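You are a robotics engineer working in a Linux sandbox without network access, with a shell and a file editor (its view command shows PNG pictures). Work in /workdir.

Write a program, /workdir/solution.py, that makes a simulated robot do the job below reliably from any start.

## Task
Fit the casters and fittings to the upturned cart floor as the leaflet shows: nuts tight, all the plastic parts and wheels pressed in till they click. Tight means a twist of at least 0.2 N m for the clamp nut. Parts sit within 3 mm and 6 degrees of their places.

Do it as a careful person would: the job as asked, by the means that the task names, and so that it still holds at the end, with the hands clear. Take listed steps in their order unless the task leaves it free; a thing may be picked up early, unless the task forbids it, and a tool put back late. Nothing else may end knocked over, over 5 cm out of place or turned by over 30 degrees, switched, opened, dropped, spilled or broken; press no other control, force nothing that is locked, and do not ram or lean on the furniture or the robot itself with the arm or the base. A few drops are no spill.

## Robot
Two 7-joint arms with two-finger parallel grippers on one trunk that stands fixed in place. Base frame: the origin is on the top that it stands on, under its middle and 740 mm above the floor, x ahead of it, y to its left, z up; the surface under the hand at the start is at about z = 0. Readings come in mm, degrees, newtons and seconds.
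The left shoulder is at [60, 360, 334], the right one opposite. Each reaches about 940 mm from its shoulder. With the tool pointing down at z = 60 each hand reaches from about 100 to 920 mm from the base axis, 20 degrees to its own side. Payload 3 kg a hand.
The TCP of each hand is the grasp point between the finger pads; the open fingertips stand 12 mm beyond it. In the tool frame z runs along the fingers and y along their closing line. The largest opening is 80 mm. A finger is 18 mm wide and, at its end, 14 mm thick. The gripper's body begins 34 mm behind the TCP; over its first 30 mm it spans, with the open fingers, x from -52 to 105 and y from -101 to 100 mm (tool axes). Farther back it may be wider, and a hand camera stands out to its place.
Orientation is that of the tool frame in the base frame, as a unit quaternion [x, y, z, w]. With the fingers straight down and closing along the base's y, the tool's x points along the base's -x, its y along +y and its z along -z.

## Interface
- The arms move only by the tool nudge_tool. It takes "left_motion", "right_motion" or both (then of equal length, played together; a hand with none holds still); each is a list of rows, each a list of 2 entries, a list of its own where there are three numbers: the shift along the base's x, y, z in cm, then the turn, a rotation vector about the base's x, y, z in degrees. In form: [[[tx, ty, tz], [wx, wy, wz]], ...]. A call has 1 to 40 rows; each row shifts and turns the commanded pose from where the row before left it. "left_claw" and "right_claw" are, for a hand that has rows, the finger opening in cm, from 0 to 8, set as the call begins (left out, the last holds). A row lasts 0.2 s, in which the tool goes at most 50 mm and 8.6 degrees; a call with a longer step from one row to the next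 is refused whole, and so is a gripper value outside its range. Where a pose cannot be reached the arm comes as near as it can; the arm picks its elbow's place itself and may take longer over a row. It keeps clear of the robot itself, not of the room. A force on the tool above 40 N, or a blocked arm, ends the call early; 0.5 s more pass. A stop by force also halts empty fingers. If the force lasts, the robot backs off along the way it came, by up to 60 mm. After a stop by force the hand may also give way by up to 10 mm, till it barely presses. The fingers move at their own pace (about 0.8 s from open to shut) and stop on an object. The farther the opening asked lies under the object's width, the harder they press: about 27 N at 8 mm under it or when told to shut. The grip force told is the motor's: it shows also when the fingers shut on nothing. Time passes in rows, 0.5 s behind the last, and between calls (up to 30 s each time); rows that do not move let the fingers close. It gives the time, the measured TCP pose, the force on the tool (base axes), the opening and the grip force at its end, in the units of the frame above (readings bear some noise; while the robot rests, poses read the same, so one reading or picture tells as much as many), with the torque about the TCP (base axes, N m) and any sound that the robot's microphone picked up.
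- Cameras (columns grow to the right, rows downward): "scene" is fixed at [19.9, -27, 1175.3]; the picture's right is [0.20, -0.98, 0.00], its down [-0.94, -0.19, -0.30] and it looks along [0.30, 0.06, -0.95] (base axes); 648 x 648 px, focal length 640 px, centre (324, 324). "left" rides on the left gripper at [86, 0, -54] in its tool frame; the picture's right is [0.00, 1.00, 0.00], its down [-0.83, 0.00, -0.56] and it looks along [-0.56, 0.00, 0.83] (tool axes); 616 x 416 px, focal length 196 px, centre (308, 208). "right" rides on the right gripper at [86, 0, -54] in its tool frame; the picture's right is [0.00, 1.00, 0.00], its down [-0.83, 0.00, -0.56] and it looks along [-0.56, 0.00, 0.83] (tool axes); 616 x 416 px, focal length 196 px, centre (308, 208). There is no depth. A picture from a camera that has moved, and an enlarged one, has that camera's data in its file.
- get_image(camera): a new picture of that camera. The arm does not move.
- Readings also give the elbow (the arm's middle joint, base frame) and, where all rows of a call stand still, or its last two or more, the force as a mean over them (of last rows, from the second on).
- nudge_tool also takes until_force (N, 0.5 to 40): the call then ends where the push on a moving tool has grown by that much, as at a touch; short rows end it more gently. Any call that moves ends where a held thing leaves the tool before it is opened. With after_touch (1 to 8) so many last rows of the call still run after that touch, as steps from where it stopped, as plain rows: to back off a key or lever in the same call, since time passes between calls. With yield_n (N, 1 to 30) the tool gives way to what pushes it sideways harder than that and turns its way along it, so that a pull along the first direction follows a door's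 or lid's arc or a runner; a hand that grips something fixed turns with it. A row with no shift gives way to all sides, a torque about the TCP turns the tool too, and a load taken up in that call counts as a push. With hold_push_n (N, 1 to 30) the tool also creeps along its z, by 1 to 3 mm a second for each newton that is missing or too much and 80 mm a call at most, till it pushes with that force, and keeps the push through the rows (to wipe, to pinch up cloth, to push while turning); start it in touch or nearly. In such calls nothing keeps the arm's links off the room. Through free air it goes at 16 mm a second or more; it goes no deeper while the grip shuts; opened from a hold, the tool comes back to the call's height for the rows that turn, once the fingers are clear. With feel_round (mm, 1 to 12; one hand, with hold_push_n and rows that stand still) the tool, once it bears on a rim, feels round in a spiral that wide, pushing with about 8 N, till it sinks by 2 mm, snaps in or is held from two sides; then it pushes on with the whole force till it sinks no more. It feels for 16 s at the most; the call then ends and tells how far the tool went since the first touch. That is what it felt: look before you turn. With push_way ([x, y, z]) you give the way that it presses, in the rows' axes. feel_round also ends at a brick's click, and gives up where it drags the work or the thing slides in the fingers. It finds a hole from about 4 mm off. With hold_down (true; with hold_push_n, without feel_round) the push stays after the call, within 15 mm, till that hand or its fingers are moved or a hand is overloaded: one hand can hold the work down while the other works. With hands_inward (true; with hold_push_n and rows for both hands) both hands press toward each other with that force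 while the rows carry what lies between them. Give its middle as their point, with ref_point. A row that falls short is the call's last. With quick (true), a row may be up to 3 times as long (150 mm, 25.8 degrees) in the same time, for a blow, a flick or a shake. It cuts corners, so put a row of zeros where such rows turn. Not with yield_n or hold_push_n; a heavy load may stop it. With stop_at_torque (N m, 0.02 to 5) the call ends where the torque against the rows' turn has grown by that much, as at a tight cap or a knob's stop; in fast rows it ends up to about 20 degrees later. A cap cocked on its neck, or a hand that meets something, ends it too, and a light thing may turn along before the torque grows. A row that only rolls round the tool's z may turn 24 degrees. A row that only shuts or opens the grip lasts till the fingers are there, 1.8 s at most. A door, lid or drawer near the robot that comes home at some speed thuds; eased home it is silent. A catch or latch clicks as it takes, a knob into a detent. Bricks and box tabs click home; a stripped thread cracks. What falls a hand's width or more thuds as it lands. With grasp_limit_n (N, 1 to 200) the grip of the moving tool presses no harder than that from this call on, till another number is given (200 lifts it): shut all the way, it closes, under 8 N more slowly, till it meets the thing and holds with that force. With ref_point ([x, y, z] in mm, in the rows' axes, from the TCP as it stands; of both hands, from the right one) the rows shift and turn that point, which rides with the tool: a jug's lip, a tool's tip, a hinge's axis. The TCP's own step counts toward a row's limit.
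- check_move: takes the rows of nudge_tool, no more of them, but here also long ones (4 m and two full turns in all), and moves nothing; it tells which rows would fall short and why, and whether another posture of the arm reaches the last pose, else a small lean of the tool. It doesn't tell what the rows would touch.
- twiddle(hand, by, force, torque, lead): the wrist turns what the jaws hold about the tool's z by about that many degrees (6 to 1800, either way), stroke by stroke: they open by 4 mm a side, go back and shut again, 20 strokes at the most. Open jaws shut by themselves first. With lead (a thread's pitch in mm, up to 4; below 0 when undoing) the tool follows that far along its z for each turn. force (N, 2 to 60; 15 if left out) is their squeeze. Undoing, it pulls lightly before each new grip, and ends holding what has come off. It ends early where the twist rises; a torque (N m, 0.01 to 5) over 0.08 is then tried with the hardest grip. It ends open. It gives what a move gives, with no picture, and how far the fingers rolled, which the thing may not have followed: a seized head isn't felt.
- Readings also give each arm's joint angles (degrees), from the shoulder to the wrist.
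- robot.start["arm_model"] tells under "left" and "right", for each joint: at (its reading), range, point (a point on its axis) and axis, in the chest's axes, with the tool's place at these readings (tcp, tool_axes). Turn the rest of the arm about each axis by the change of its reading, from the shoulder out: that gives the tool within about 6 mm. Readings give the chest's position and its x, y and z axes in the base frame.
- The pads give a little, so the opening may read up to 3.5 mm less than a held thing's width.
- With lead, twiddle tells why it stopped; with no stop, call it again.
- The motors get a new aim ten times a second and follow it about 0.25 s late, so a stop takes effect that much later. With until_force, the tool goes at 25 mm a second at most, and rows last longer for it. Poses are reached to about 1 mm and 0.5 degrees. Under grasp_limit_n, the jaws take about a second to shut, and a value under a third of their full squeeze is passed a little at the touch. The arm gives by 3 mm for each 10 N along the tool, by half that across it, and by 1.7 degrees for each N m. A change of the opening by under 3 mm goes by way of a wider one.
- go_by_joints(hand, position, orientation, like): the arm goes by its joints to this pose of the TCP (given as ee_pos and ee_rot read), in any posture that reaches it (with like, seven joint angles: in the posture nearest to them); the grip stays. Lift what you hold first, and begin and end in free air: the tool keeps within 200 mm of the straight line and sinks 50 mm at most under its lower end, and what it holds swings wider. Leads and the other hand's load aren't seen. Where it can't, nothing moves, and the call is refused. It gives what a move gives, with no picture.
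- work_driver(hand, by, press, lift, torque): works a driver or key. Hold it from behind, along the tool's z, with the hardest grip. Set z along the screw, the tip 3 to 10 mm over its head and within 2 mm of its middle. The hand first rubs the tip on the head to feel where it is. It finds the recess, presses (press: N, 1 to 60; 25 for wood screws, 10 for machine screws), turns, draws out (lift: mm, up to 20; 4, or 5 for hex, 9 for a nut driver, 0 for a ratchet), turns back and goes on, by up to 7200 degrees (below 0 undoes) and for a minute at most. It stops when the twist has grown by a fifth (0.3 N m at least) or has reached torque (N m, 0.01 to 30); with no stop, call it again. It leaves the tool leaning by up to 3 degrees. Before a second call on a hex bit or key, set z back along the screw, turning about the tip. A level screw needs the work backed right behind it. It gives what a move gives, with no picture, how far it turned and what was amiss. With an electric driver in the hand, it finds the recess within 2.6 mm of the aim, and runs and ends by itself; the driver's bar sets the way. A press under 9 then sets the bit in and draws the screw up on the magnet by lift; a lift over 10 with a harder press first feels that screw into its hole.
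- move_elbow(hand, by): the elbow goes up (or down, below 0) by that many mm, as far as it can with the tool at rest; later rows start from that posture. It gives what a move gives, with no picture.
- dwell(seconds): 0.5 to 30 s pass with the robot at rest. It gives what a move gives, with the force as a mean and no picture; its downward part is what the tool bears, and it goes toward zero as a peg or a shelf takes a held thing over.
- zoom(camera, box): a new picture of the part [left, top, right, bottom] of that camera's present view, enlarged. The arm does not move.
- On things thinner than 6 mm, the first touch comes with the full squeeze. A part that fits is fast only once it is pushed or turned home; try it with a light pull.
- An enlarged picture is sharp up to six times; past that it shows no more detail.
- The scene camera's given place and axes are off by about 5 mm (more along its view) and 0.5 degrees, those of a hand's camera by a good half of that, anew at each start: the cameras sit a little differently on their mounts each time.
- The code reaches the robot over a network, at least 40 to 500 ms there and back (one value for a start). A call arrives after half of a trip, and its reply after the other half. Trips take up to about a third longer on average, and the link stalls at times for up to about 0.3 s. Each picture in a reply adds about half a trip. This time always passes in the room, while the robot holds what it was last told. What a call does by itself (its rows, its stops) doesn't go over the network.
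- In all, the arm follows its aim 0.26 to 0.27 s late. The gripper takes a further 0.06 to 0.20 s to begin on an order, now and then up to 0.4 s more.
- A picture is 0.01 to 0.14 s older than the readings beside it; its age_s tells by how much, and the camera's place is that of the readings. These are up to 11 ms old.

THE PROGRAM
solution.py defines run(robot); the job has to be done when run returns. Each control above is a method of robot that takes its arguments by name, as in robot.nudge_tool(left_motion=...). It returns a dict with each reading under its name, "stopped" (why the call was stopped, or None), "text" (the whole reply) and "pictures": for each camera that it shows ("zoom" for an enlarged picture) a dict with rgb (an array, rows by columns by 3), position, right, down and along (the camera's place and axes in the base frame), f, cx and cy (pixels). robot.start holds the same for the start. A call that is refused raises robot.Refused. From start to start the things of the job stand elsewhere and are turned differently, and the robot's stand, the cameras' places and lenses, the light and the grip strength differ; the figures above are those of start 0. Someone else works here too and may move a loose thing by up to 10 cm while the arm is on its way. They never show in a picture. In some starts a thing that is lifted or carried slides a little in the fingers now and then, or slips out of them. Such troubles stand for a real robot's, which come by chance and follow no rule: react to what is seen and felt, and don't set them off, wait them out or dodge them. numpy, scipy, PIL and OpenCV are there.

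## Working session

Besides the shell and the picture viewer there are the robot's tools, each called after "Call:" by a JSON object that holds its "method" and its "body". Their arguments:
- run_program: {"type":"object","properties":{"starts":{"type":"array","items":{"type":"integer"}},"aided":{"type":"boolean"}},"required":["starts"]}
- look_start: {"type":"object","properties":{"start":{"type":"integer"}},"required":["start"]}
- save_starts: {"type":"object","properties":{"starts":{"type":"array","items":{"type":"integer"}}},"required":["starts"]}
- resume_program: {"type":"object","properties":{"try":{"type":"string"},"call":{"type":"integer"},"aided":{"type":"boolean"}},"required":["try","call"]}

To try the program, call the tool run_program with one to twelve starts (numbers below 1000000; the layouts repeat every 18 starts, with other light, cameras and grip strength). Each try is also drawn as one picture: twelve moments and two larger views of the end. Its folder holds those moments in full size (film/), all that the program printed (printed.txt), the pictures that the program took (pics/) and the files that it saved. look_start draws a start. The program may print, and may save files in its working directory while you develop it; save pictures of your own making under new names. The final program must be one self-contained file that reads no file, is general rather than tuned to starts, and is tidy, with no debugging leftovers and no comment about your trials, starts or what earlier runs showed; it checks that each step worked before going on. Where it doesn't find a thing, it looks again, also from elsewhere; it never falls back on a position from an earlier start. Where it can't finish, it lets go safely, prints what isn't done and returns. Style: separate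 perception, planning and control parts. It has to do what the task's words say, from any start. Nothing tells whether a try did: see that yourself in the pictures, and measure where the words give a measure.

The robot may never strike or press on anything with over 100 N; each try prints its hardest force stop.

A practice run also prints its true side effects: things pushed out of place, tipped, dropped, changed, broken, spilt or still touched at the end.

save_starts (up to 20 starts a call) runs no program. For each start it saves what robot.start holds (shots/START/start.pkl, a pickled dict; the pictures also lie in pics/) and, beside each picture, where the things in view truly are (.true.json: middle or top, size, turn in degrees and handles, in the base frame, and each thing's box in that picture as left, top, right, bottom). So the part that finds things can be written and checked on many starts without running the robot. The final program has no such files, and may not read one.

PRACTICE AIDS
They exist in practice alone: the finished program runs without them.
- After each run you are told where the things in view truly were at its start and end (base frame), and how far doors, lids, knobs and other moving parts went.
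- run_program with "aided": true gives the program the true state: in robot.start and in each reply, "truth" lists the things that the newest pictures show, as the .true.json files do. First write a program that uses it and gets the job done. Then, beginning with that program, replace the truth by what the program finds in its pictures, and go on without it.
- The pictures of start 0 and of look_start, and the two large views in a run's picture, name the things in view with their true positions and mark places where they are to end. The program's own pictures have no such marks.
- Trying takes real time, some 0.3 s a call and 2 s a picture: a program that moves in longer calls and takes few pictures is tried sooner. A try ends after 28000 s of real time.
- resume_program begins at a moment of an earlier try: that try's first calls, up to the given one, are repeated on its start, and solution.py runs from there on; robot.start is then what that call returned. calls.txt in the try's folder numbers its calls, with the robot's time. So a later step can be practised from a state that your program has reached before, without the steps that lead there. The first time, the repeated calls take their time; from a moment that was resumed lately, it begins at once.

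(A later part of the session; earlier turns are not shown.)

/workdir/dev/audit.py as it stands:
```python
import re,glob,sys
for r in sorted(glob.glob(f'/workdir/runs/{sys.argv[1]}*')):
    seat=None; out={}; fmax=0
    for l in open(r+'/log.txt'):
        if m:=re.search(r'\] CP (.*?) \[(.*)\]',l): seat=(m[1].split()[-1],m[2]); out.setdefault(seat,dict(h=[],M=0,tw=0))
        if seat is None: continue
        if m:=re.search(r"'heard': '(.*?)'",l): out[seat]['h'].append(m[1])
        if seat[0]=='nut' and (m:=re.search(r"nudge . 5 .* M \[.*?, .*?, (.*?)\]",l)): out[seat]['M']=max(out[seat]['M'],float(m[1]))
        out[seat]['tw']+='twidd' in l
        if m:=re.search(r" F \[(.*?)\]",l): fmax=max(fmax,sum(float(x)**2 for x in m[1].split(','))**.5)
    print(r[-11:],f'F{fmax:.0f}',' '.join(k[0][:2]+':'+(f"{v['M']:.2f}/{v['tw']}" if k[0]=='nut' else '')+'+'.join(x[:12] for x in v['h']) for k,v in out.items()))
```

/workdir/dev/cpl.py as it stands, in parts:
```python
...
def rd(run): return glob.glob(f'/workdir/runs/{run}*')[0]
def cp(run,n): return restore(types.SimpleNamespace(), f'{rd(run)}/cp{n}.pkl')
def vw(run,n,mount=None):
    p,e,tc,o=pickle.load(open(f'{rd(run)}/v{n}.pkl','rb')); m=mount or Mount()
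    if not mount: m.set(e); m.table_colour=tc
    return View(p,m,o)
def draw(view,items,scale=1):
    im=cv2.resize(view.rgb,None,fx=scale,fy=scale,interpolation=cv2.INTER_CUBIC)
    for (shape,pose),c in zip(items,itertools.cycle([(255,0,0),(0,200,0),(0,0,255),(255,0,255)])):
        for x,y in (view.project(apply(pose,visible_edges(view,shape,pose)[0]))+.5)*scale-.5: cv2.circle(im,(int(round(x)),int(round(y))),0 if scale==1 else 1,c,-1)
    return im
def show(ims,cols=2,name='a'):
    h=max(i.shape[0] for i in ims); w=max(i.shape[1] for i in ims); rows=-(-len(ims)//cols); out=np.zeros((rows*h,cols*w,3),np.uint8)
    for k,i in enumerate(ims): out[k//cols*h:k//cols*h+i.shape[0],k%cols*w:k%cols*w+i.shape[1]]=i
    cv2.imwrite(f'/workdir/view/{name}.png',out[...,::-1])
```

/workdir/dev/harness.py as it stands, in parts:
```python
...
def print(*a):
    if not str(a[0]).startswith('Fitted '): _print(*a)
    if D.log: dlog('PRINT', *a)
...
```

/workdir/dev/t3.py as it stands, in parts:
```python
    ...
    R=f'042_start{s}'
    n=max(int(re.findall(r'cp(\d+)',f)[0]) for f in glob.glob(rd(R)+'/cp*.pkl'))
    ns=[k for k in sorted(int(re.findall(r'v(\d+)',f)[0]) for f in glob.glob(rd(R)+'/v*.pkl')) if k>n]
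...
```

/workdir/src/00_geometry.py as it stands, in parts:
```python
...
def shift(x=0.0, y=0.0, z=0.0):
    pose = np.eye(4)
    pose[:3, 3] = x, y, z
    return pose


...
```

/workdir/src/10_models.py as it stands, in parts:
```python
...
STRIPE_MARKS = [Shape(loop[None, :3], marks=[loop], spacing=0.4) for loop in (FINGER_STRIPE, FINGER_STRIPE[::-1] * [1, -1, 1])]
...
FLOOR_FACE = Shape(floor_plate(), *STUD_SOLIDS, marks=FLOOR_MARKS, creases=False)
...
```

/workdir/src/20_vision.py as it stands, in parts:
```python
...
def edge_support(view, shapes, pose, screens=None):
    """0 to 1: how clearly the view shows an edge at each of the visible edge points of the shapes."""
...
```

```bash
cd /workdir; sed -n 290,560p src/50_job.py
```

```text
        self.lift()
        self.planner.shunned.pop()
        return True

    def lift(self):
        """Lifts the held part. One that is wedged comes out under a light pull that is kept up."""
        hand, start = self.hand, self.hand.pose
        if hand.play(hand.rows_to([shift(z=z) @ start for z in (1, 2, 3, 4, 30)]), until_force=9):
            heights = []
            while hand.holds() and hand.height_over(start) < 25:
                hand.play([STILL] * 40, hold_push_n=10, push_way=[0, 0, 1])
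                heights.append(hand.height_over(start))
                if len(heights) > 3 and heights[-1] < heights[-4] + 0.7:
                    raise Trouble(f"the {self.load.thing.kind.name} is stuck")
        self.check_hold()

    def check_hold(self):
        if not self.hand.holds(None if self.load.plan.anyhow else self.load.plan.width):
            raise Trouble(f"the {self.load.thing.kind.name} is not in the fingers")

    def bring(self, height):
        """Brings the held part to a height over its target, however it now sits in the fingers; gives the tool's pose there."""
        hand, load = self.hand, self.load
        kind, target = load.thing.kind, load.plan.target
        self.travel(hand, shift(z=height + 10) @ target @ inv(load.in_hand))
        hand.play([STILL])
        self.check_hold()
        view = hand.close_up(apply(hand.pose @ load.in_hand, kind.shape.middle), kind.shape.radius * 1.1 + 8)
        quality, in_hand = find_in_hand(view, kind, load.in_hand)
        if quality < SURE:
            raise Trouble(f"it is unclear how the {kind.name} sits in the fingers")
        load.in_hand = kind.nearest(in_hand, load.in_hand)
        tool = target @ inv(load.in_hand)
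        if not self.planner.fits(self.things, tool, load.plan.width):
            raise Trouble(f"the {kind.name} has slid too far in the fingers")
        hand.settle(shift(z=height) @ tool, load.in_hand[:3, 3], 0.5)
        return tool

    def let_go(self, play):
        self.astray, self.load = apply(self.hand.pose @ self.load.in_hand, self.load.thing.kind.shape.middle), None
        self.hand.grip(self.hand.opening + 2 * play)
        self.hand.move(shift(z=45) @ self.hand.pose, speed=15, until_force=12)

    def set_aside(self, thing, plan):
        if not self.pick(thing, plan):
            return
        if plan.anyhow:
            self.unload([plan.target @ plan.grip])
        else:
            self.hand.lower(shift(z=-1) @ self.bring(6), 2, speed=1)
            self.let_go(plan.release_play)
        self.planner.visited.append(Thing(thing.kind, plan.target))
        self.look_anew(self.astray)

    def insert(self, seat):
        """Feels the held part into its seat, as far as the fingers can go with it; tells whether it is home."""
        hand, load, kind = self.hand, self.load, self.load.thing.kind
        fitting, raised = FITTINGS[kind], load.plan.target[2, 3] - seat[2, 3]
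        load.plan.target = load.plan.target @ fitting.slant

        def height():
            return raised + hand.height_over(tool)

        def caught():
            return self.link.clicked or height() < fitting.caught

        for _ in range(4):
            tool = self.bring(fitting.depth - raised + 3)
            hand.lower(shift(z=0 if raised else -2) @ tool, 6 if fitting.clicks else 3, speed=2)
            if not caught() and height() > fitting.depth - 3:
                hand.push_down(4, 1.6, yield_n=1)
            if not caught() and kind is FORK and height() < fitting.depth - 2:
                hand.rub(seat[:3, 0], 2.5)
            elif not caught():
                hand.push_down(5, 0.4, feel_round=3)
            if caught() and kind is FORK:
                tool = shift(z=-height()) @ hand.pose @ load.in_hand @ inv(fitting.slant) @ inv(load.in_hand)
                hand.lower(shift(z=-1) @ tool, 5, speed=1)
            if caught() and fitting.clicks and not raised and not self.link.clicked:
                hand.lower(shift(z=-10) @ hand.pose, 22, speed=1)
            self.check_hold()
            if caught():
                return abs(height()) < 2.5 and self.link.clicked == fitting.clicks
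            hand.move(shift(z=fitting.depth - raised + 13) @ tool, speed=15, until_force=12)
        raise Trouble(f"the {kind.name} doesn't go into its seat")

    def press(self, kind, seat):
        """Feels with the fingertips for a part in its seat, and presses it home."""
        fitting, corners = FITTINGS[kind], apply(seat, kind.shape.corners)
        top = corners[:, 2].max()
        pose = self.reach_for(np.r_[corners[corners[:, 2] > top - 1, :2].mean(axis=0), top + FINGER_TIP],
                              np.add(fitting.yaws, heading(self.floor[:, 0])), fitting.opening, fitting.depth + 3)
        hand, home = self.hand, fitting.caught if kind is NUT else 2
        hand.lower(shift(z=-5) @ pose, 3, speed=2)
        for force in (12, 22, 30) if fitting.clicks else (10,):
            height = hand.height_over(pose)
            if -3 < height < fitting.caught + 1 and (height > home or fitting.clicks and not self.link.clicked):
                hand.lower(shift(z=-12) @ pose, force, speed=1)
        height = hand.height_over(pose)
        hand.move(shift(z=45) @ pose, speed=15)
        if not -3 < height < home:
            raise Trouble(f"the {kind.name} is not home in its seat")

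    def tighten(self, seat):
        """Screws down the nut that sits on a stud, and measures the twist that it takes."""
        point, twist = seat[:3, 3] + NUT_GRIP * UP, 0.0
        self.reach_for(point, range(0, 360, 15), 39, 0)
        hand = self.hand
        for number in range(8):
            if self.link.call("twiddle", hand=hand.name, by=720, force=25, lead=NUT_PITCH, torque=NUT_TWIST)["stopped"] or number > 2:
                hand.settle(tool_pose(point, hand.yaw))
                twist = max(twist, hand.twist(NUT_TWIST))
                hand.grip(39)
            if twist >= np.interp(number, (3, 6), (NUT_TWIST, LEAST_TWIST)):
                break
            hand.settle(tool_pose(point, hand.yaw))
        hand.move(shift(z=45) @ hand.pose, speed=15, until_force=12)
        if twist < LEAST_TWIST:
            raise Trouble("the clamp nut doesn't get tight")
        return twist

    def secure(self, kind, seat, home):
        """Finishes the fitting of a part that was let go in its seat."""
        if not home:
            self.press(kind, seat)
        proof = f"tight at {self.tighten(seat):.2f} N m" if kind is NUT else "clicked" if self.link.clicked else "felt home"
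        self.things.append(Thing(kind, seat, fitted=True))
        self.proofs[kind].append(proof)

    def fit(self, thing, plan, seat):
        self.link.heard = ""
        if self.pick(thing, plan):
            home = self.insert(seat)
            self.let_go(plan.release_play)
            self.secure(thing.kind, seat, home or thing.kind is NUT)

    # ---------------------------------------------------------------- putting things right

    def unload(self, places=()):
        """Leaves what the hand may still hold in a free place on the table. What doesn't come away stays where it is."""
        hand, load, play = self.hand, self.load, 4
        if hand.holds() and not hand.play(hand.rows_to([shift(z=25) @ hand.pose], 5), until_force=12):
            thing = Thing(load.thing.kind, hand.pose @ load.in_hand)
            for tool in [*places, *self.planner.put_down(hand.name, thing, self.things, hand.pose, load.plan.width), load.source]:
                with contextlib.suppress(Trouble):
                    if hand.holds():
                        self.travel(hand, shift(z=30) @ tool)
                        play = 4 if tool is load.source else 10
                    break
            if hand.holds():
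                hand.lower(shift(z=-hand.pose[2, 3]) @ hand.pose, 2, speed=2)
        self.let_go(play)

    def free_hands(self):
        if self.load:
            self.unload()
        for hand in self.hands.values():
            if hand.pose[2, 3] < 110:
                hand.play(hand.rows_to([shift(z=110 - hand.pose[2, 3]) @ hand.pose], 15), until_force=15)

    def recover(self, kind, seat):
        """Frees the hands, and finds out anew how things lie. A part that has got into its seat is finished there."""
        self.free_hands()
        place, self.astray = self.astray, None
        at_seat = place is not None and self.missing(kind) and norm((place - apply(seat, kind.shape.middle))[:2]) < 30
        if place is not None:
            self.look_anew(place)
        if at_seat and self.missing(kind) and self.examine(thing := Thing(kind, seat)):
            self.things.append(thing)
        seated = [thing for thing in self.loose([kind]) if is_entering(thing, seat)]
        if at_seat and (seated or self.missing(kind)):
            self.things, self.link.heard = [thing for thing in self.things if thing not in seated], ""
            with contextlib.suppress(Trouble):
                return self.secure(kind, seat, False)
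            self.free_hands()
            self.look_anew(place)
        if any(self.missing(each) for each in PARTS):
            views = self.sweep()
            self.forget_moved(views)
            self.survey(views)

    # ---------------------------------------------------------------- the steps

    def in_the_way(self):
        """The loose parts that lie askew, on the floor or in its hole."""
        return [thing for thing in self.loose() if thing.askew or norm((thing.middle - self.floor[:3, 3])[:2]) < HOLE_RADIUS
                or thing.middle[2] > FLOOR_TOP + 3 and over_plate(self.floor, thing.middle)]

    def advance(self, kind, seat):
        """Makes the next move toward a part of the kind in the seat."""
        planner, heights = self.planner, FITTINGS[kind].let_go
        goal = Goal(np.array([shift(z=height) @ seat @ like for like in kind.likes for height in heights]),
                    np.tile(0.8 * np.subtract(heights, heights[0]), len(kind.likes)), 56, True)
        first, self.astray = self.in_the_way(), None
        for thing in first:
            usable = thing.kind is kind and not thing.askew and planner.transfer(thing, self.others(thing), goal, limit=42)
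            plan = not usable and planner.move_aside(thing, self.others(thing), favoured=self.active)
            if plan:
                return self.set_aside(thing, plan)
        direct = {thing: planner.transfer(thing, self.others(thing), goal, self.active) for thing in self.loose([kind])}
        for thing in sorted(direct, key=lambda thing: (thing not in first, direct[thing].cost if direct[thing] else np.inf)):
            plan, final = planner.next_move(thing, self.others(thing), goal, self.active)
            if plan:
                return self.fit(thing, plan, seat) if final else self.set_aside(thing, plan)
        for thing in direct:
            for other in [*planner.blockers(thing, self.others(thing), goal), thing]:
                if plan := planner.move_aside(other, self.others(other), thing.middle, self.active):
                    return self.set_aside(other, plan)
            self.astray = thing.middle
        raise Trouble(f"no {kind.name} can be taken")

    def fill(self, kind, seat):
        """Works on a seat until a part is fitted in it."""
        before, troubled, self.planner.visited = self.fitted(kind), False, []
        for _ in range(MOVES_A_SEAT):
            try:
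                (self.recover if troubled else self.advance)(kind, seat)
                troubled = False
            except (Trouble, ValueError) as trouble:
                print(f"Trying again: {trouble}.")
                troubled = True
            if self.fitted(kind) > before:
                return
        raise Trouble(f"{kind.name} {before + 1} can't be fitted")

    def work(self):
        if self.floor is None:
            self.survey(self.get_bearings(), untouched=True)
        for kind, seats in SEATS.items():
            for seat in seats[self.fitted(kind):]:
                self.fill(kind, self.floor @ seat)
            print(f"Fitted {kind.count} x {kind.name}: {', '.join(self.proofs[kind])}.")
        with contextlib.suppress(Trouble):
            self.look_over()

    def look_over(self):
        """Takes a last look at the work. A part that doesn't show in its seat no longer counts as fitted."""
        views = [self.look_at(apply(self.floor, (0, 0, RIM_TOP)), 280, 215, yaw, 20) for yaw in (60, -60)]
        for thing in self.things:
            if thing.fitted and thing.kind is not FORK:          # the forks are hidden under the nuts and the wheels
                search = Search(views, thing.kind, self.others(thing))
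                thing.fitted = search.likeness(thing.pose, search.screens(thing.middle))[0] > 0.2

    def finish(self):
        """Takes the hands clear of the work, and tells what is left to do."""
        with contextlib.suppress(Trouble):
            self.free_hands()
            if self.active:
                self.travel(self.hand, PARKED[self.active], opening=80)
        left = [f"{kind.count - self.fitted(kind)} x {kind.name}" for kind in SEATS if self.fitted(kind) < kind.count]
        print(f"Not fitted: {', '.join(left)}." if left else "All parts are fitted.")


def run(robot):
    job = Job(robot)
    try:
        job.work()
    except Trouble as trouble:
        print(f"Giving up: {trouble}.")
    finally:
        job.finish()
```

```bash
cd /workdir; cat dev/harness.py; cat dev/cpl.py; ./S 044_start24 | head -80; ./S 044_start21 | head -120
```

```text
# ---- development harness ----
import pickle, time, traceback, os, re, glob
np.set_printoptions(precision=2, suppress=True, linewidth=250)
KINDS = {k.name: k for k in PARTS + (FLOOR, BATTENS, STUDS_AND_LABEL, LEAFLET, CARTON, BLOCK, STRIPS, ARM_FOOT, POST_FOOT)}
class D: n = 0; t0 = time.time(); log = None; views = 0; t = 0
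def dlog(*a):
    D.log.write(f"[{D.n} t{D.t:.0f} r{time.time()-D.t0:.0f}] " + ' '.join(str(x) for x in a) + '\n'); D.log.flush()
def yp(T): return f"({T[0,3]:.1f},{T[1,3]:.1f},{T[2,3]:.1f} y{(heading(T[:3,1])+90)%360-180:.1f} p{np.degrees(np.arctan2(T[2,0],-T[2,2])):.1f})"
def fmt(x):
    if isinstance(x, Thing): return f"{x.kind.name}@{x.middle.round(1)}L{x.kind.lie(x.pose)}"
    if isinstance(x, Transfer): return f"<{x.hand} c{x.cost:.0f} w{x.width} p{x.play},{x.release_play} o{len(x.way_out)} to{yp(x.target@x.grip)}>"
    if isinstance(x, np.ndarray) and x.shape == (4, 4): return yp(x)
    if isinstance(x, (Kind, Hand)): return x.name
    if isinstance(x, (float, np.floating)): return f"{x:.2f}"
    if isinstance(x, (tuple, list)) and len(x) < 7: return '[' + ','.join(fmt(y) for y in x) + ']'
    if isinstance(x, (int, str, bool, np.bool_, type(None))) or isinstance(x, np.ndarray) and x.size < 8: return str(x)
    return '.'
def trace(owner, name, before=False):
    f = getattr(owner, name) if owner else globals()[name]
    def g(*a, **k):
        args = ','.join(fmt(x) for x in a[1 if owner else 0:])
        if before: dlog('>', name, args)
        try: r = f(*a, **k)
        except Trouble as e:
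            dlog('!', name, 'TROUBLE', e); raise
        if not before: dlog('=', name, args, '->', fmt(r))
        return r
    if owner: setattr(owner, name, g)
    else: globals()[name] = g
class Proxy:
    def __init__(s, robot): s.r = robot; s.start = robot.start; s.Refused = robot.Refused
    def __getattr__(s, name):
        def call(**k):
            D.n += 1
            try: r = getattr(s.r, name)(**k)
            except s.Refused as e:
                dlog('REFUSED', name, e); raise
            D.t = r.get('time_s', D.t)
            o = {a: b for a, b in k.items() if not a.endswith('motion') and a not in ('position', 'orientation', 'like', 'push_way', 'box')}
            h = k.get('hand') or ('left' if 'left_motion' in k else 'right')
            if 'left_ee_pos' in r:
                T = frame(Rotation.from_quat(r[h+'_ee_rot']).as_matrix().T, r[h+'_ee_pos'])
                rows = k.get(h+'_motion', []); tot = np.sum([x[0] for x in rows], axis=0)*10 if rows else ''
                extra = [l for l in r['text'].split('\n') if l.strip() and not re.match(r'\s*(stops so far|left_|right_|chest |time_s|heard|(left|right) joints allow)', l) and l != r['stopped']]
                dlog('  ', name[:5], h[0], len(rows), tot, o or '', yp(T), 'F', r[h+'_contact_force'], 'M', r[h+'_moment'], 'w', r[h+'_gripper_width'], ('TOUCH' + r['stopped'][14:18] if 'as much as was asked' in r['stopped'] else r['stopped']) if r['stopped'] else '', ' | '.join(extra)[:400],
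                     {a: b for a, b in r.items() if not a.startswith(('stops so far', 'left', 'right', 'chest', 'time_s', 'text', 'truth', 'pictures', 'stopped'))} or '')
            elif name == 'check_move':
                if 'every row is in reach' not in r['text']: dlog('   check', h, r['text'][:300].replace('\n', ' '))
            return r
        return call
_init = View.__init__
def _view(s, picture, mount, opening):
    _init(s, picture, mount, opening); s.id = D.n
    if D.log: pickle.dump((picture, mount.error, mount.table_colour, opening), open(f'v{D.n}.pkl', 'wb')); dlog('   view', D.n)
View.__init__ = _view
def checkpoint(job):
    pickle.dump(dict(things=[(t.kind.name, t.pose, t.fitted) for t in job.things], floor=job.floor, active=job.active, region=np.packbits(job.planner.region),
                     mounts={n: (h.mount.error, h.mount.table_colour) for n, h in job.hands.items()}, n=D.n, start={k: v for k, v in job.link.robot.start.items() if k != 'pictures'},
                     lens={n: dict(h.lens, rgb=np.zeros(h.lens['rgb'].shape[:2]+(0,))) for n, h in job.hands.items()}, readings=job.link.readings), open(f'cp{D.n}.pkl', 'wb'))
def restore(robot, path):
    c = pickle.load(open(path, 'rb')); robot.start = dict(c['start'], pictures=c['lens']); job = Job(robot); D.n = c['n']
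    job.things = [Thing(KINDS[a], b, f) for a, b, f in c['things']]; job.floor = c['floor']; job.active = c['active']; job.link.readings = c['readings']
    if job.missing(STUDS_AND_LABEL): job.things.append(Thing(STUDS_AND_LABEL, job.floor))
    job.planner.set_table(np.unpackbits(c['region'])[:PLAN.shape[0]*PLAN.shape[1]].reshape(PLAN.shape[:2]) > 0)
    for n, (e, tc) in c['mounts'].items(): job.hands[n].mount.set(e); job.hands[n].mount.table_colour = tc
    return job
_advance = Job.advance
def _adv(s, kind, seat):
    checkpoint(s); dlog('CP', kind.name, seat[:3, 3])
    if STOP and kind.name in STOP: raise SystemExit
    return _advance(s, kind, seat)
Job.advance = _adv
_fih = find_in_hand
def find_in_hand(view, kind, expected):
    r = _fih(view, kind, expected); d = step_between(expected, r[1]); d[:3] = apply(r[1], kind.shape.middle) - apply(expected, kind.shape.middle)
    pickle.dump((kind.name, expected, r[1]), open(f'h{view.id}.pkl', 'wb')); dlog('= in_hand', kind.name, f'q{r[0]:.2f}', d); return r
_near = Search.near
def _nr(s, point, radius, *a):
    r = _near(s, point, radius, *a)
    if len(s.views) == 1: dlog('= near', s.kind.name, f'q{r[0]:.2f}', r[1] is not None and fmt(Thing(s.kind, r[1])), 'was', np.round(point, 1))
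    return r
Search.near = _nr
_any = Search.anyhow
def _an(s, point, guesses):
    t = time.process_time(); r = _any(s, point, guesses)
    if D.log: pickle.dump((s.kind.name, [v.id for v in s.views], [(k.kind.name, k.pose, k.fitted) for k in s.known], point, guesses, r), open(f'a{D.n}.pkl', 'wb'))
    dlog('= anyhow', s.kind.name, f'q{r[0]:.2f}', r[1] is not None and (fmt(Thing(s.kind, r[1])), r[1][2, :3]), 'was', np.round(point, 1), f'cpu {time.process_time()-t:.0f}'); return r
Search.anyhow = _an
for n in ('fit', 'set_aside', 'press', 'unwind', 'take_stock', 'look_at', 'insert', 'recover', 'survey', 'tighten', 'unload', 'look_anew', 'examine'):
    if hasattr(Job, n): trace(Job, n, True)
trace(None, 'calibrate'); _fp = find_parts
def find_parts(views, known, kind, count, region):
    r = _fp(views, known, kind, count, region)
    if count: dlog('= find_parts', kind.name, count, fmt(r))
    return r
_print = print
def print(*a):
    if not str(a[0]).startswith('Fitted '): _print(*a)
    if D.log: dlog('PRINT', *a)
_lo = Job.look_over
def _look_over(s):
    checkpoint(s); dlog('LAST'); return _lo(s)
Job.look_over = _look_over
if QUICK:
    _full = Job.tighten
    def _tight(s, seat):
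        if not s.fitted(NUT) and not RESUME: return _full(s, seat)
        s.reach_for(seat[:3, 3] + NUT_GRIP * UP, range(0, 360, 15), 39, 0)
        s.link.call("twiddle", hand=s.hand.name, by=120, force=25, lead=1.0, torque=0.3)
        s.hand.move(shift(z=45) @ s.hand.pose, speed=15, until_force=12); return 0
    Job.tighten = _tight
def run(robot):
    D.log = open('log.txt', 'w'); robot = Proxy(robot); cv2.setNumThreads(1)
    job = restore(robot, RESUME) if RESUME else Job(robot)
    try: (globals().get('experiment') or Job.work)(job); job.finish()
    except SystemExit: pass
    except Exception as e: print('EXC', repr(e)); dlog(traceback.format_exc())
    dlog('mounts', [h.mount.error for h in job.hands.values()])
    print('fitted', sum(t.fitted for t in job.things), 'calls', D.n, f'sim {D.t:.0f} real {time.time()-D.t0:.0f} cpu {time.process_time():.0f} rss', __import__('resource').getrusage(0).ru_maxrss//1024)
# load the dev build offline with a checkpoint:  from cpl import *; job=cp('014_start2',107)
import subprocess,glob,pickle,types,sys
_s=''.join(open(f).read() for f in sorted(glob.glob('/workdir/src/*.py')))+"\nQUICK=False\nRESUME=None\nSTOP=None\n"+open('/workdir/dev/harness.py').read()
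exec(compile(_s,'sol','exec'),globals())
def dlog(*a): print(*a)
def rd(run): return glob.glob(f'/workdir/runs/{run}*')[0]
def cp(run,n): return restore(types.SimpleNamespace(), f'{rd(run)}/cp{n}.pkl')
def vw(run,n,mount=None):
    p,e,tc,o=pickle.load(open(f'{rd(run)}/v{n}.pkl','rb')); m=mount or Mount()
    if not mount: m.set(e); m.table_colour=tc
    return View(p,m,o)
def draw(view,items,scale=1):
    im=cv2.resize(view.rgb,None,fx=scale,fy=scale,interpolation=cv2.INTER_CUBIC)
    for (shape,pose),c in zip(items,itertools.cycle([(255,0,0),(0,200,0),(0,0,255),(255,0,255)])):
        for x,y in (view.project(apply(pose,visible_edges(view,shape,pose)[0]))+.5)*scale-.5: cv2.circle(im,(int(round(x)),int(round(y))),0 if scale==1 else 1,c,-1)
    return im
def show(ims,cols=2,name='a'):
    h=max(i.shape[0] for i in ims); w=max(i.shape[1] for i in ims); rows=-(-len(ims)//cols); out=np.zeros((rows*h,cols*w,3),np.uint8)
    for k,i in enumerate(ims): out[k//cols*h:k//cols*h+i.shape[0],k%cols*w:k%cols*w+i.shape[1]]=i
    cv2.imwrite(f'/workdir/view/{name}.png',out[...,::-1])
[50 t76] > survey .
[50 t76] = find_parts rail 2 [[0.70,rail@[374 374 6]L0],[0.64,rail@[537 428 6]L0]]
[50 t76] = find_parts ring 1 [[0.76,ring@[ 453 -186 14. ]L0],[0.06,ring@[340 50 31. ]L0]]
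[50 t76] = find_parts fork 4 [[0.67,fork@[264 266 19]L0],[0.65,fork@[170 111 19]L0],[0.61,fork@[188 459 19]L0],[0.60,fork@[386 564 19
[50 t76] = find_parts wheel 4 [[0.62,wheel@[246 -48 24]L0],[0.56,wheel@[ 342 -195 24]L0],[0.55,wheel@[ 355 -366 24]L0],[0.26,wheel@[ 723 -266 24]L0],[0.12,wheel@[185.
[56 t102] = find_parts nut 4 [[0.67,nut@[ 538 -222 10]L0],[0.67,nut@[ 358 -257. 10]L0],[0.66,nut@[ 249 -117 10]L0],[0.59,nut@[117 5 10]L0]
[56 t102] = find_parts catch 2 [[0.64,catch@[ 374 -119 12]L0],[0.56,catch@[ 584. -362 12]L0]]
[56 t102] = find_parts bush 2 [[0.71,bush@[ 312 -445. 11]L0],[0.67,bush@[ 365 -468 11]L0],[0.17,bush@[ 781 -424. 9. ]L2]]
[111 t195] ! fit TROUBLE the catch has slid too far in the fingers
[129 t230] = find_parts catch 1 [[0.62,catch@[ 623 -435 12]L0]]
[158 t282] > press catch
[170 t301] > set_aside catch@[ 374 -119 12]L0,<right c4 w16 p6.0,6 o0
[193 t333] ! set_aside TROUBLE it is unclear how the catch sits in the fingers
[208 t357] = find_parts catch 1 [[0.56,catch@[ 622 -430 12]L0]]
[240 t402] > press catch
[246 t409] ! fit TROUBLE the catch is not home in its seat
[255 t420] = find_parts catch 1 [[0.66,catch@[300 12 29]L0]]
[268 t450] = anyhow catch q0.35 (catch@[300. 13. 29]L0, ([0.05, 0.07, 1. ])) was [300 12 29] cpu 14
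[280 t480] = anyhow catch q0.44 (catch@[299 9 31. ]L0, ([ 0.01, -0. , 1. ])) was [308 10 19] cpu 13
[307 t537] > press catch
[337 t583] ! fit TROUBLE it is unclear how the bush sits in the fingers
[355 t618] = find_parts bush 1 [[0.55,bush@[ 627 -428 11]L0],[0.05,bush@[ 529 -366 19]L3]]
[375 t652] ! fit TROUBLE it is unclear how the bush sits in the fingers
[393 t687] = find_parts bush 1 [[0.57,bush@[ 625 -429 11]L0]]
[412 t717] ! fit TROUBLE it is unclear how the bush sits in the fingers
[431 t754] = find_parts bush 1 [[0.58,bush@[ 628 -429 11]L0],[0.10,bush@[ 536 -214 9. ]L2]]
[449 t784] r 24 [-323.63 598.79 -0 ] (545.8,-215.7,101 y44 p-7.5) F [0.3, 0.2, 0] M [-0.05, -0.02, 0] w 0 stopped in row 10 (right hand): the held thing left the tool; the comman
[449 t784] ! fit TROUBLE the right hand didnt get there: stopped in row 10 (right hand): the held thing left the tool
[449 t784] PRINT Trying again: the right hand didnt get there: stopped in row 10 (right hand): the held thing left the tool.
[459 t797] = find_parts nut 1 [[0.65,nut@[ 540 -221 10]L0]]
[459 t797] = find_parts bush 1 [[0.64,bush@[ 611 -363 9. ]L2],[0.34,bush@[534. 46 28]L0]]
[480 t836] ! fit TROUBLE it is unclear how the bush sits in the fingers
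[497 t863] = find_parts bush 1 [[0.58,bush@[ 448. -175 11]L0],[0.20,bush@[343 130. 25]L1]]
[519 t901] ! fit TROUBLE it is unclear how the bush sits in the fingers
[536 t929] = find_parts bush 1 [[0.63,bush@[ 449 -178 11]L0],[0.16,bush@[ 769 -402. 9. ]L2]]
[558 t965] ! fit TROUBLE it is unclear how the bush sits in the fingers
[575 t991] = find_parts bush 1 [[0.59,bush@[495 268 11]L0],[0.38,bush@[692 304 8]L1]]
[596 t1020] ! fit TROUBLE it is unclear how the bush sits in the fingers
[613 t1047] = find_parts bush 1 [[0.75,bush@[500 269 11]L0],[0.14,bush@[382 93 26. ]L2]]
[643 t1091] ! fit TROUBLE it is unclear how the bush sits in the fingers
[663 t1125] = find_parts bush 1 [[0.51,bush@[ 454 -177 11]L0],[0.37,bush@[333 17 26. ]L2]]
[686 t1158] ! fit TROUBLE it is unclear how the bush sits in the fingers
[703 t1185] = find_parts bush 1 [[0.72,bush@[ 449 -179 11]L0],[0.13,bush@[ 772 -406 8]L1]]
[722 t1216] ! fit TROUBLE it is unclear how the bush sits in the fingers
[739 t1244] = find_parts bush 1 [[0.60,bush@[ 452 -179 11]L0],[0.16,bush@[ 772 -406 9. ]L2]]
[756 t1272] r 12 [-145.15 346.16 -0 ] (354.4,78.4,99 y-19 p8.0) F [-1.7, 1.9, -0] M [-0.13, -0.13, 0.01] w 0 stopped in row 11 (right hand): the held thing left the tool; the comma
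[756 t1272] ! fit TROUBLE the right hand didnt get there: stopped in row 11 (right hand): the held thing left the tool
[756 t1272] PRINT Trying again: the right hand didnt get there: stopped in row 11 (right hand): the held thing left the tool.
[756 t1272] PRINT EXC Trouble("bush 1 cant be fitted")
[49 t85] > survey .
[49 t85] = find_parts rail 2 [[0.68,rail@[400 418 6]L0],[0.61,rail@[271 622 6]L0]]
[49 t85] = find_parts ring 1 [[0.78,ring@[ 433. -112 14. ]L0],[0.11,ring@[226 371 14. ]L0]]
[49 t85] = find_parts fork 4 [[0.56,fork@[181 365 19]L0],[0.53,fork@[255 367 19]L0],[0.52,fork@[521 454 19]L0],[0.49,fork@[231 241 19
[53 t102] = find_parts wheel 4 [[0.63,wheel@[ 409 -364 24]L0],[0.63,wheel@[ 199 -349 24]L0],[0.60,wheel@[241 107 24]L0],[0.58,wheel@[ 629 -368 24]L0],[0.21,wheel@[260
[53 t102] = find_parts nut 4 [[0.67,nut@[ 313 -354 10]L0],[0.61,nut@[ 196 -149 10]L0],[0.61,nut@[219 22 10]L0],[0.57,nut@[ 71 -62 10]L0]
[53 t102] = find_parts catch 2 [[0.57,catch@[ 571. -198 12]L0],[0.43,catch@[ 656 -194 12]L0],[0.33,catch@[205 693 12]L0]]
[57 t124] = find_parts bush 2 [[0.76,bush@[ 509 -253 19]L0],[0.62,bush@[ 187 -208 9. ]L2],[0.13,bush@[ 78. 692 8]L1]]
[114 t216] > set_aside catch@[ 656 -195 12]L0,<right c1 w16 p6.0,6 o0
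[153 t275] = find_parts catch 1 [[0.65,catch@[ 640 -224 12]L0]]
[224 t483] > set_aside bush@[ 187 -208 9. ]L2,<left c39 w18 p6.0,6 o0
[263 t581] = find_parts bush 1 [[0.72,bush@[ 393 -133 9. ]L2],[0.27,bush@[275 108 8]L1]]
[263 t581] > set_aside bush@[ 393 -133 9. ]L2,<left c26 w18 p6.0,6 o0
[305 t669] = find_parts bush 1 [[0.83,bush@[ 640 -223 11]L0],[0.09,bush@[ 380 -368 9. ]L2]]
[330 t715] > press bush
[366 t773] > press rail
[393 t814] l 24 [ 53.98 -512.85 -0 ] (280.6,602.5,85 y12 p20.2) F [0.7, 0.0, -0] M [-0.01, 0.02, 0] w 0 stopped in row 2 (left hand): the held thing left the tool; the commanded 
[393 t814] ! fit TROUBLE the left hand didnt get there: stopped in row 2 (left hand): the held thing left the tool
[393 t814] PRINT Trying again: the left hand didnt get there: stopped in row 2 (left hand): the held thing left the tool.
[403 t828] = find_parts rail 1 [[0.78,rail@[281 599 6]L0]]
[495 t985] > set_aside fork@[256 368 19]L0,<left c36 w30 p6.0,6 o0
[544 t1062] = find_parts fork 1 [[0.48,fork@[321 368 19]L0],[0.08,fork@[ 175 -157 18. ]L1]]
[567 t1098] ! fit TROUBLE the right hand finds no way
[584 t1114] ! fit TROUBLE the right hand finds no way
[610 t1156] l 5 [ 30.99 -189.58 -0 ] (351.7,195.1,100 y-89 p55.1) F [0.8, 0.1, 0] M [0.02, 0.02, -0.02] w 0 stopped in row 5 (left hand): the held thing left the tool; the commande
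[610 t1156] ! fit TROUBLE the left hand didnt get there: stopped in row 5 (left hand): the held thing left the tool
[610 t1156] PRINT Trying again: the left hand didnt get there: stopped in row 5 (left hand): the held thing left the tool.
[620 t1172] = find_parts fork 1 [[0.69,fork@[333 309 19]L0],[0.38,fork@[335. 295 19]L4]]
[650 t1235] > set_aside fork@[181 365 19]L0,<right c71 w31 p6.0,6 o0
[690 t1298] = find_parts fork 1 [[0.63,fork@[321 366 19]L0]]
[707 t1316] ! fit TROUBLE the right hand finds no way
[984 t2475] ! fit TROUBLE the fingers met something on the way down to the wheel
[996 t2504] = find_parts wheel 1 [[0.68,wheel@[ 410 -365 24]L0],[0.26,wheel@[552 0 24]L0]]
```

```bash
cd /workdir; grep -n "view\|calibrate\|in_hand\|mounts" runs/044_start24/log.txt | head -50; ls runs/044_start24 | head -5; grep -h "mounts" runs/04[124]*/log.txt
```

```text
3:[3 t4 r5]    view 3
4:[4 t4 r6]    view 4
6:[6 t6 r9]    view 6
7:[7 t6 r10]    view 7
9:[9 t9 r13]    view 9
10:[10 t9 r15]    view 10
12:[12 t12 r18]    view 12
13:[13 t12 r19]    view 13
19:[20 t36 r53]    view 20
23:[24 t40 r58]    view 24
27:[28 t47 r65]    view 28
31:[32 t50 r68]    view 32
36:[38 t62 r80]    view 38
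40:[42 t66 r84]    view 42
44:[46 t73 r92]    view 46
48:[50 t76 r96]    view 50
49:[50 t76 r98] = calibrate .,(424.0,48.0,0.0 y0.1 p180.0) -> (426.9,46.2,0.0 y0.1 p180.0)
62:[56 t102 r153]    view 56
74:[65 t126 r190]    view 65
89:[80 t143 r210]    view 80
90:[80 t143 r210] = in_hand ring q0.79 [ 2.27  0.27  0.01 -0.   -0.38 -0.04]
108:[98 t172 r242]    view 98
121:[111 t195 r269]    view 111
122:[111 t195 r272] = in_hand door catch q0.60 [ 8.05  0.31  0.03 -0.05  5.95  0.11]
141:[125 t223 r300]    view 125
145:[129 t230 r305]    view 129
154:[136 t242 r321]    view 136
169:[151 t268 r346]    view 151
170:[151 t268 r348] = in_hand door catch q0.57 [ -7.45   0.02   5.03  -0.01 -11.75   0.02]
196:[177 t311 r392]    view 177
211:[193 t333 r412]    view 193
212:[193 t333 r415] = in_hand door catch q0.34 [ 0.6   0.05 -0.08 -0.    4.51  0.01]
227:[204 t350 r431]    view 204
231:[208 t357 r435]    view 208
240:[215 t364 r445]    view 215
258:[233 t389 r465]    view 233
259:[233 t389 r467] = in_hand door catch q0.57 [-6.55  0.01  4.94 -0.02 -4.78  0.04]
282:[251 t413 r483]    view 251
286:[255 t420 r488]    view 255
295:[259 t431 r506]    view 259
299:[263 t438 r510]    view 263
304:[268 t450 r517]    view 268
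310:[272 t466 r552]    view 272
314:[276 t473 r556]    view 276
318:[280 t480 r560]    view 280
326:[287 t497 r594]    view 287
339:[300 t517 r610]    view 300
340:[300 t517 r613] = in_hand door catch q0.62 [-4.48 -0.01  5.2   0.02  0.59 -0.04]
360:[320 t560 r652]    view 320
377:[337 t583 r668]    view 337
a268.pkl
a280.pkl
calls.txt
cp129.pkl
cp170.pkl
[783 t1995 r2271] mounts [array([-0.76, -0.21, -3.66, -0.27, -0.42,  0.21]), array([-1.16, -1.78, -1.42, -0.11,  0.32,  0.07])]
[813 t1886 r2108] mounts [array([-1.59,  0.39,  1.44,  0.15,  0.15, -0.02]), array([ 2.59, -1.28, -1.61,  0.03, -0.02,  0.14])]
[703 t1929 r2139] mounts [array([ 0.05, -0.71, -3.44,  0.01,  0.39,  0.01]), array([-2.6 , -0.41,  0.97, -0.05,  0.06, -0.1 ])]
[963 t2189 r2399] mounts [array([ 1.13,  2.34, -5.14,  0.33, -0.02, -0.14]), array([-0.51, -1.67, -1.37,  0.17, -0.1 , -0.23])]
[879 t2141 r2441] mounts [array([-0.47,  1.86, -4.25, -0.03,  0.05,  0.23]), array([-0.84,  0.7 , -2.07,  0.1 ,  0.22, -0.11])]
[970 t2288 r2591] mounts [array([ 0.91,  3.66, -1.11,  0.06,  0.12, -0.26]), array([-2.03, -2.29, -1.06, -0.06,  0.04,  0.65])]
[624 t1050 r1211] mounts [array([-1.55,  1.78,  2.81,  0.02, -0.27,  0.1 ]), array([-1.42,  0.5 ,  1.36, -0.06,  0.18, -0.04])]
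[1053 t2352 r2261] mounts [array([-0.02, -1.09, -1.69, -0.16, -0.26, -0.23]), array([-3.16, -0.14,  1.82,  0.23,  0.33,  0.12])]
[1576 t3267 r2944] mounts [array([-0.13,  1.08,  0.85, -0.08,  0.03,  0.07]), array([-1.69,  1.84,  4.26,  0.02,  0.16, -0.12])]
[859 t2133 r2153] mounts [array([-0.25, -1.12, -4.01,  0.29, -0.21,  0.1 ]), array([ 0.13, -0.19,  0.64,  0.11,  0.22, -0.12])]
[1033 t2319 r2230] mounts [array([-0.21,  0.21,  2.83,  0.33, -0.1 ,  0.15]), array([-0.77,  0.66, -0.  ,  0.13, -0.24, -0.21])]
[821 t2133 r1905] mounts [array([ 3.27,  2.13, -0.22,  0.07, -0.17, -0.1 ]), array([ 0.35,  0.92, -4.09,  0.08, -0.24, -0.03])]
[808 t2122 r2581] mounts [array([-2.11,  0.2 ,  0.9 ,  0.18,  0.21,  0.1 ]), array([-0.15,  0.93,  2.63,  0.02,  0.02,  0.21])]
[1127 t2737 r2666] mounts [array([-0.99,  0.25,  0.97,  0.03, -0.07,  0.03]), array([ 1.91,  0.93, -2.38,  0.32, -0.03, -0.13])]
[791 t1972 r1778] mounts [array([ 2.28, -2.29, -0.15,  0.04,  0.15,  0.17]), array([ 1.31, -0.47,  0.93,  0.22,  0.38, -0.07])]
[756 t1272 r1242] mounts [array([ 1.05,  3.33, -4.08,  0.11, -0.19, -0.08]), array([-0.28,  1.44, -1.01,  0.58,  0.2 ,  0.16])]
[868 t2034 r1920] mounts [array([-2.47, -0.08, -5.77, -0.4 , -0.01,  0.12]), array([-0.61,  0.02, -1.11, -0.09, -0.07,  0.12])]
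[920 t2529 r2292] mounts [array([ 0.46,  1.07, -2.42,  0.18, -0.09, -0.03]), array([ 0.86,  2.  , -3.85, -0.13, -0.07, -0.11])]
```

```bash
cd /workdir; for r in runs/04[124]*; do echo $r $(grep -h "in_hand" $r/log.txt | awk '{for(i=1;i<=NF;i++) if($i ~ /^q0/) printf "%s ", substr($i,3,3)}'); done; python dev/audit.py 044
```

```text
runs/041_start20 .78 .74 .83 .84 .90 .86 .84 .73 .68 .73 .68 .80 .78 .77 .78 .79 .79 .77 .76
runs/041_start22 .76 .68 .67 .80 .74 .74 .91 .79 .82 .73 .71 .71 .69 .79 .79 .73 .85 .82 .80 .75 .87
runs/041_start25 .78 .72 .75 .74 .72 .90 .78 .83 .72 .70 .71 .72 .78 .80 .79 .76 .80 .77 .79 .79
runs/041_start28 .73 .77 .72 .77 .87 .68 .81 .76 .82 .83 .75 .71 .68 .68 .78 .75 .68 .76 .79 .69 .78 .82
runs/041_start29 .72 .79 .71 .85 .92 .81 .75 .75 .71 .73 .61 .69 .81 .80 .88 .80 .83 .79 .76 .80
runs/041_start30 .74 .78 .75 .84 .91 .83 .88 .77 .83 .73 .70 .72 .68 .69 .77 .79 .80 .80 .82 .79 .80 .80 .83
runs/042_start31 .77 .79 .75 .74 .74 .74 .74 .73 .72 .74 .75 .74 .74 .62 .73
runs/042_start32 .67 .53 .75 .76 .70 .74 .64 .84 .78 .77 .77 .78 .83 .71 .72 .69 .69 .77 .78 .79 .80 .80 .82 .81 .80
runs/042_start33 .81 .73 .76 .71 .87 .76 .83 .87 .77 .77 .79 .78 .82 .88 .83 .87 .78 .84 .88 .78 .81 .79 .79 .92 .83 .84 .78 .68 .66 .70 .70 .79 .75 .78 .79 .81 .78 .80 .83
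runs/042_start34 .73 .74 .78 .80 .82 .76 .81 .77 .82 .82 .69 .69 .67 .70 .77 .75 .74 .77 .77 .78 .77 .77
runs/042_start35 .77 .76 .81 .75 .76 .74 .84 .81 .71 .84 .92 .80 .82 .75 .71 .73 .71 .78 .76 .80 .82 .82 .77 .78 .83
runs/042_start36 .74 .77 .83 .70 .90 .86 .79 .74 .69 .68 .65 .70 .78 .79 .78 .79 .80 .79 .77 .80
runs/044_start19 .80 .78 .71 .89 .78 .73 .84 .88 .84 .72 .73 .68 .70 .76 .79 .79 .78 .80 .77 .79 .78
runs/044_start21 .77 .77 .73 .64 .83 .71 .70 .81 .77 .84 .71 .75 .66 .76 .67 .68 .75 .74 .79 .85 .80 .78 .81 .74
runs/044_start23 .76 .64 .80 .87 .75 .86 .83 .75 .71 .68 .73 .77 .77 .76 .79 .79 .77 .75 .79 .77
runs/044_start24 .79 .60 .57 .34 .57 .62 .40 .39 .35 .44 .50 .49 .34 .39 .47 .37
runs/044_start26 .76 .85 .89 .79 .76 .84 .92 .85 .84 .77 .71 .76 .65 .75 .80 .77 .77 .79 .80 .79 .82 .87
runs/044_start27 .76 .76 .79 .81 .80 .82 .82 .83 .71 .86 .86 .73 .74 .71 .69 .78 .79 .77 .77 .76 .72 .85 .82
044_start19 F6 ri:snap ca:snap ca:snap bu:snap bu:snap ra: ra: fo: fo: fo: fo: nu:0.31/4 nu:0.31/4 nu:0.34/4 nu:0.30/4 wh:snap wh:snap wh:snap wh:snap
044_start21 F12 ri:snap ca:snap ca:snap bu:snap bu:snap ra: ra: fo: fo: fo: fo: nu:0.30/4 nu:0.41/4 nu:0.34/4 nu:0.29/5 wh:snap wh:snap wh:snap wh:snap
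044_start23 F6 ri:snap ca:snap ca:snap bu:snap bu:snap ra: ra: fo: fo: fo: fo: nu:0.36/4 nu:0.47/4 nu:0.33/4 nu:0.32/4 wh:snap wh:snap wh:snap wh:snap
044_start24 F3 ri:snap ca: ca:snap bu:
044_start26 F17 ri:snap ca:snap ca:snap bu:snap bu:snap ra: ra: fo: fo: fo: fo: nu:0.42/4 nu:0.36/4 nu:0.31/5 nu:0.34/4 wh:snap wh:snap wh:snap wh:snap
044_start27 F16 ri:snap ca:snap ca:snap bu:snap bu:snap ra: ra: fo: fo: fo: fo: nu:0.43/4 nu:0.30/4 nu:0.40/4 nu:0.33/4 wh:snap wh:snap wh:snap wh:snap
```

```bash
cd /workdir/dev; export OMP_NUM_THREADS=1 OPENBLAS_NUM_THREADS=1; cat > k1.py <<'E'
from cpl import *
run='044_start24'
job=cp(run,sorted(int(re.findall(r'cp(\d+)',f)[-1]) for f in glob.glob(rd(run)+'/cp*.pkl'))[0])
ims=[]
for n in (20,24,28,32):
    v=vw(run,n,job.hands['right'].mount)
    items=[(FLOOR_FACE,job.floor)]+[(STRIPE_MARKS[k],v.tool@shift(y=s*v.opening/2)) for k,s in enumerate((1,-1))]
    print(n,v.f,v.opening,edge_support(v,[FLOOR_FACE],job.floor).mean(),[edge_support(v,[a],b).mean() for a,b in items[1:]])
    ims.append(draw(v,items))
for n in (38,42,46,50):
    v=vw(run,n,job.hands['left'].mount)
    items=[(FLOOR_FACE,job.floor)]+[(STRIPE_MARKS[k],v.tool@shift(y=s*v.opening/2)) for k,s in enumerate((1,-1))]
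    print(n,v.f,v.opening,edge_support(v,[FLOOR_FACE],job.floor).mean(),[edge_support(v,[a],b).mean() for a,b in items[1:]])
show(ims)
E
python k1.py
```

```text
20 320.8 80.2 0.4528709195123885 [np.float64(0.3182036822990274), np.float64(0.7893634746464429)]
24 319.2 80.2 0.4717937881271157 [np.float64(0.39092350251796754), np.float64(0.6869605630480922)]
28 320.8 80.2 0.5877850615955932 [np.float64(0.2981979882693115), np.float64(0.7845193639448215)]
32 320.8 80.2 0.4047935076756246 [np.float64(0.40538308803508444), np.float64(0.8066642600460708)]
38 315.1 80.1 0.8172030037487522 [np.float64(0.814332303536506), np.float64(0.7615929249046707)]
42 319.6 80.1 0.8426639668946169 [np.float64(0.685433669710024), np.float64(0.8116051864175935)]
46 322.1 80.1 0.8123288071777288 [np.float64(0.7468245224725826), np.float64(0.6043871203379926)]
50 319.6 80.1 0.8127509437391495 [np.float64(0.8158545625864762), np.float64(0.8183829983387323)]
```

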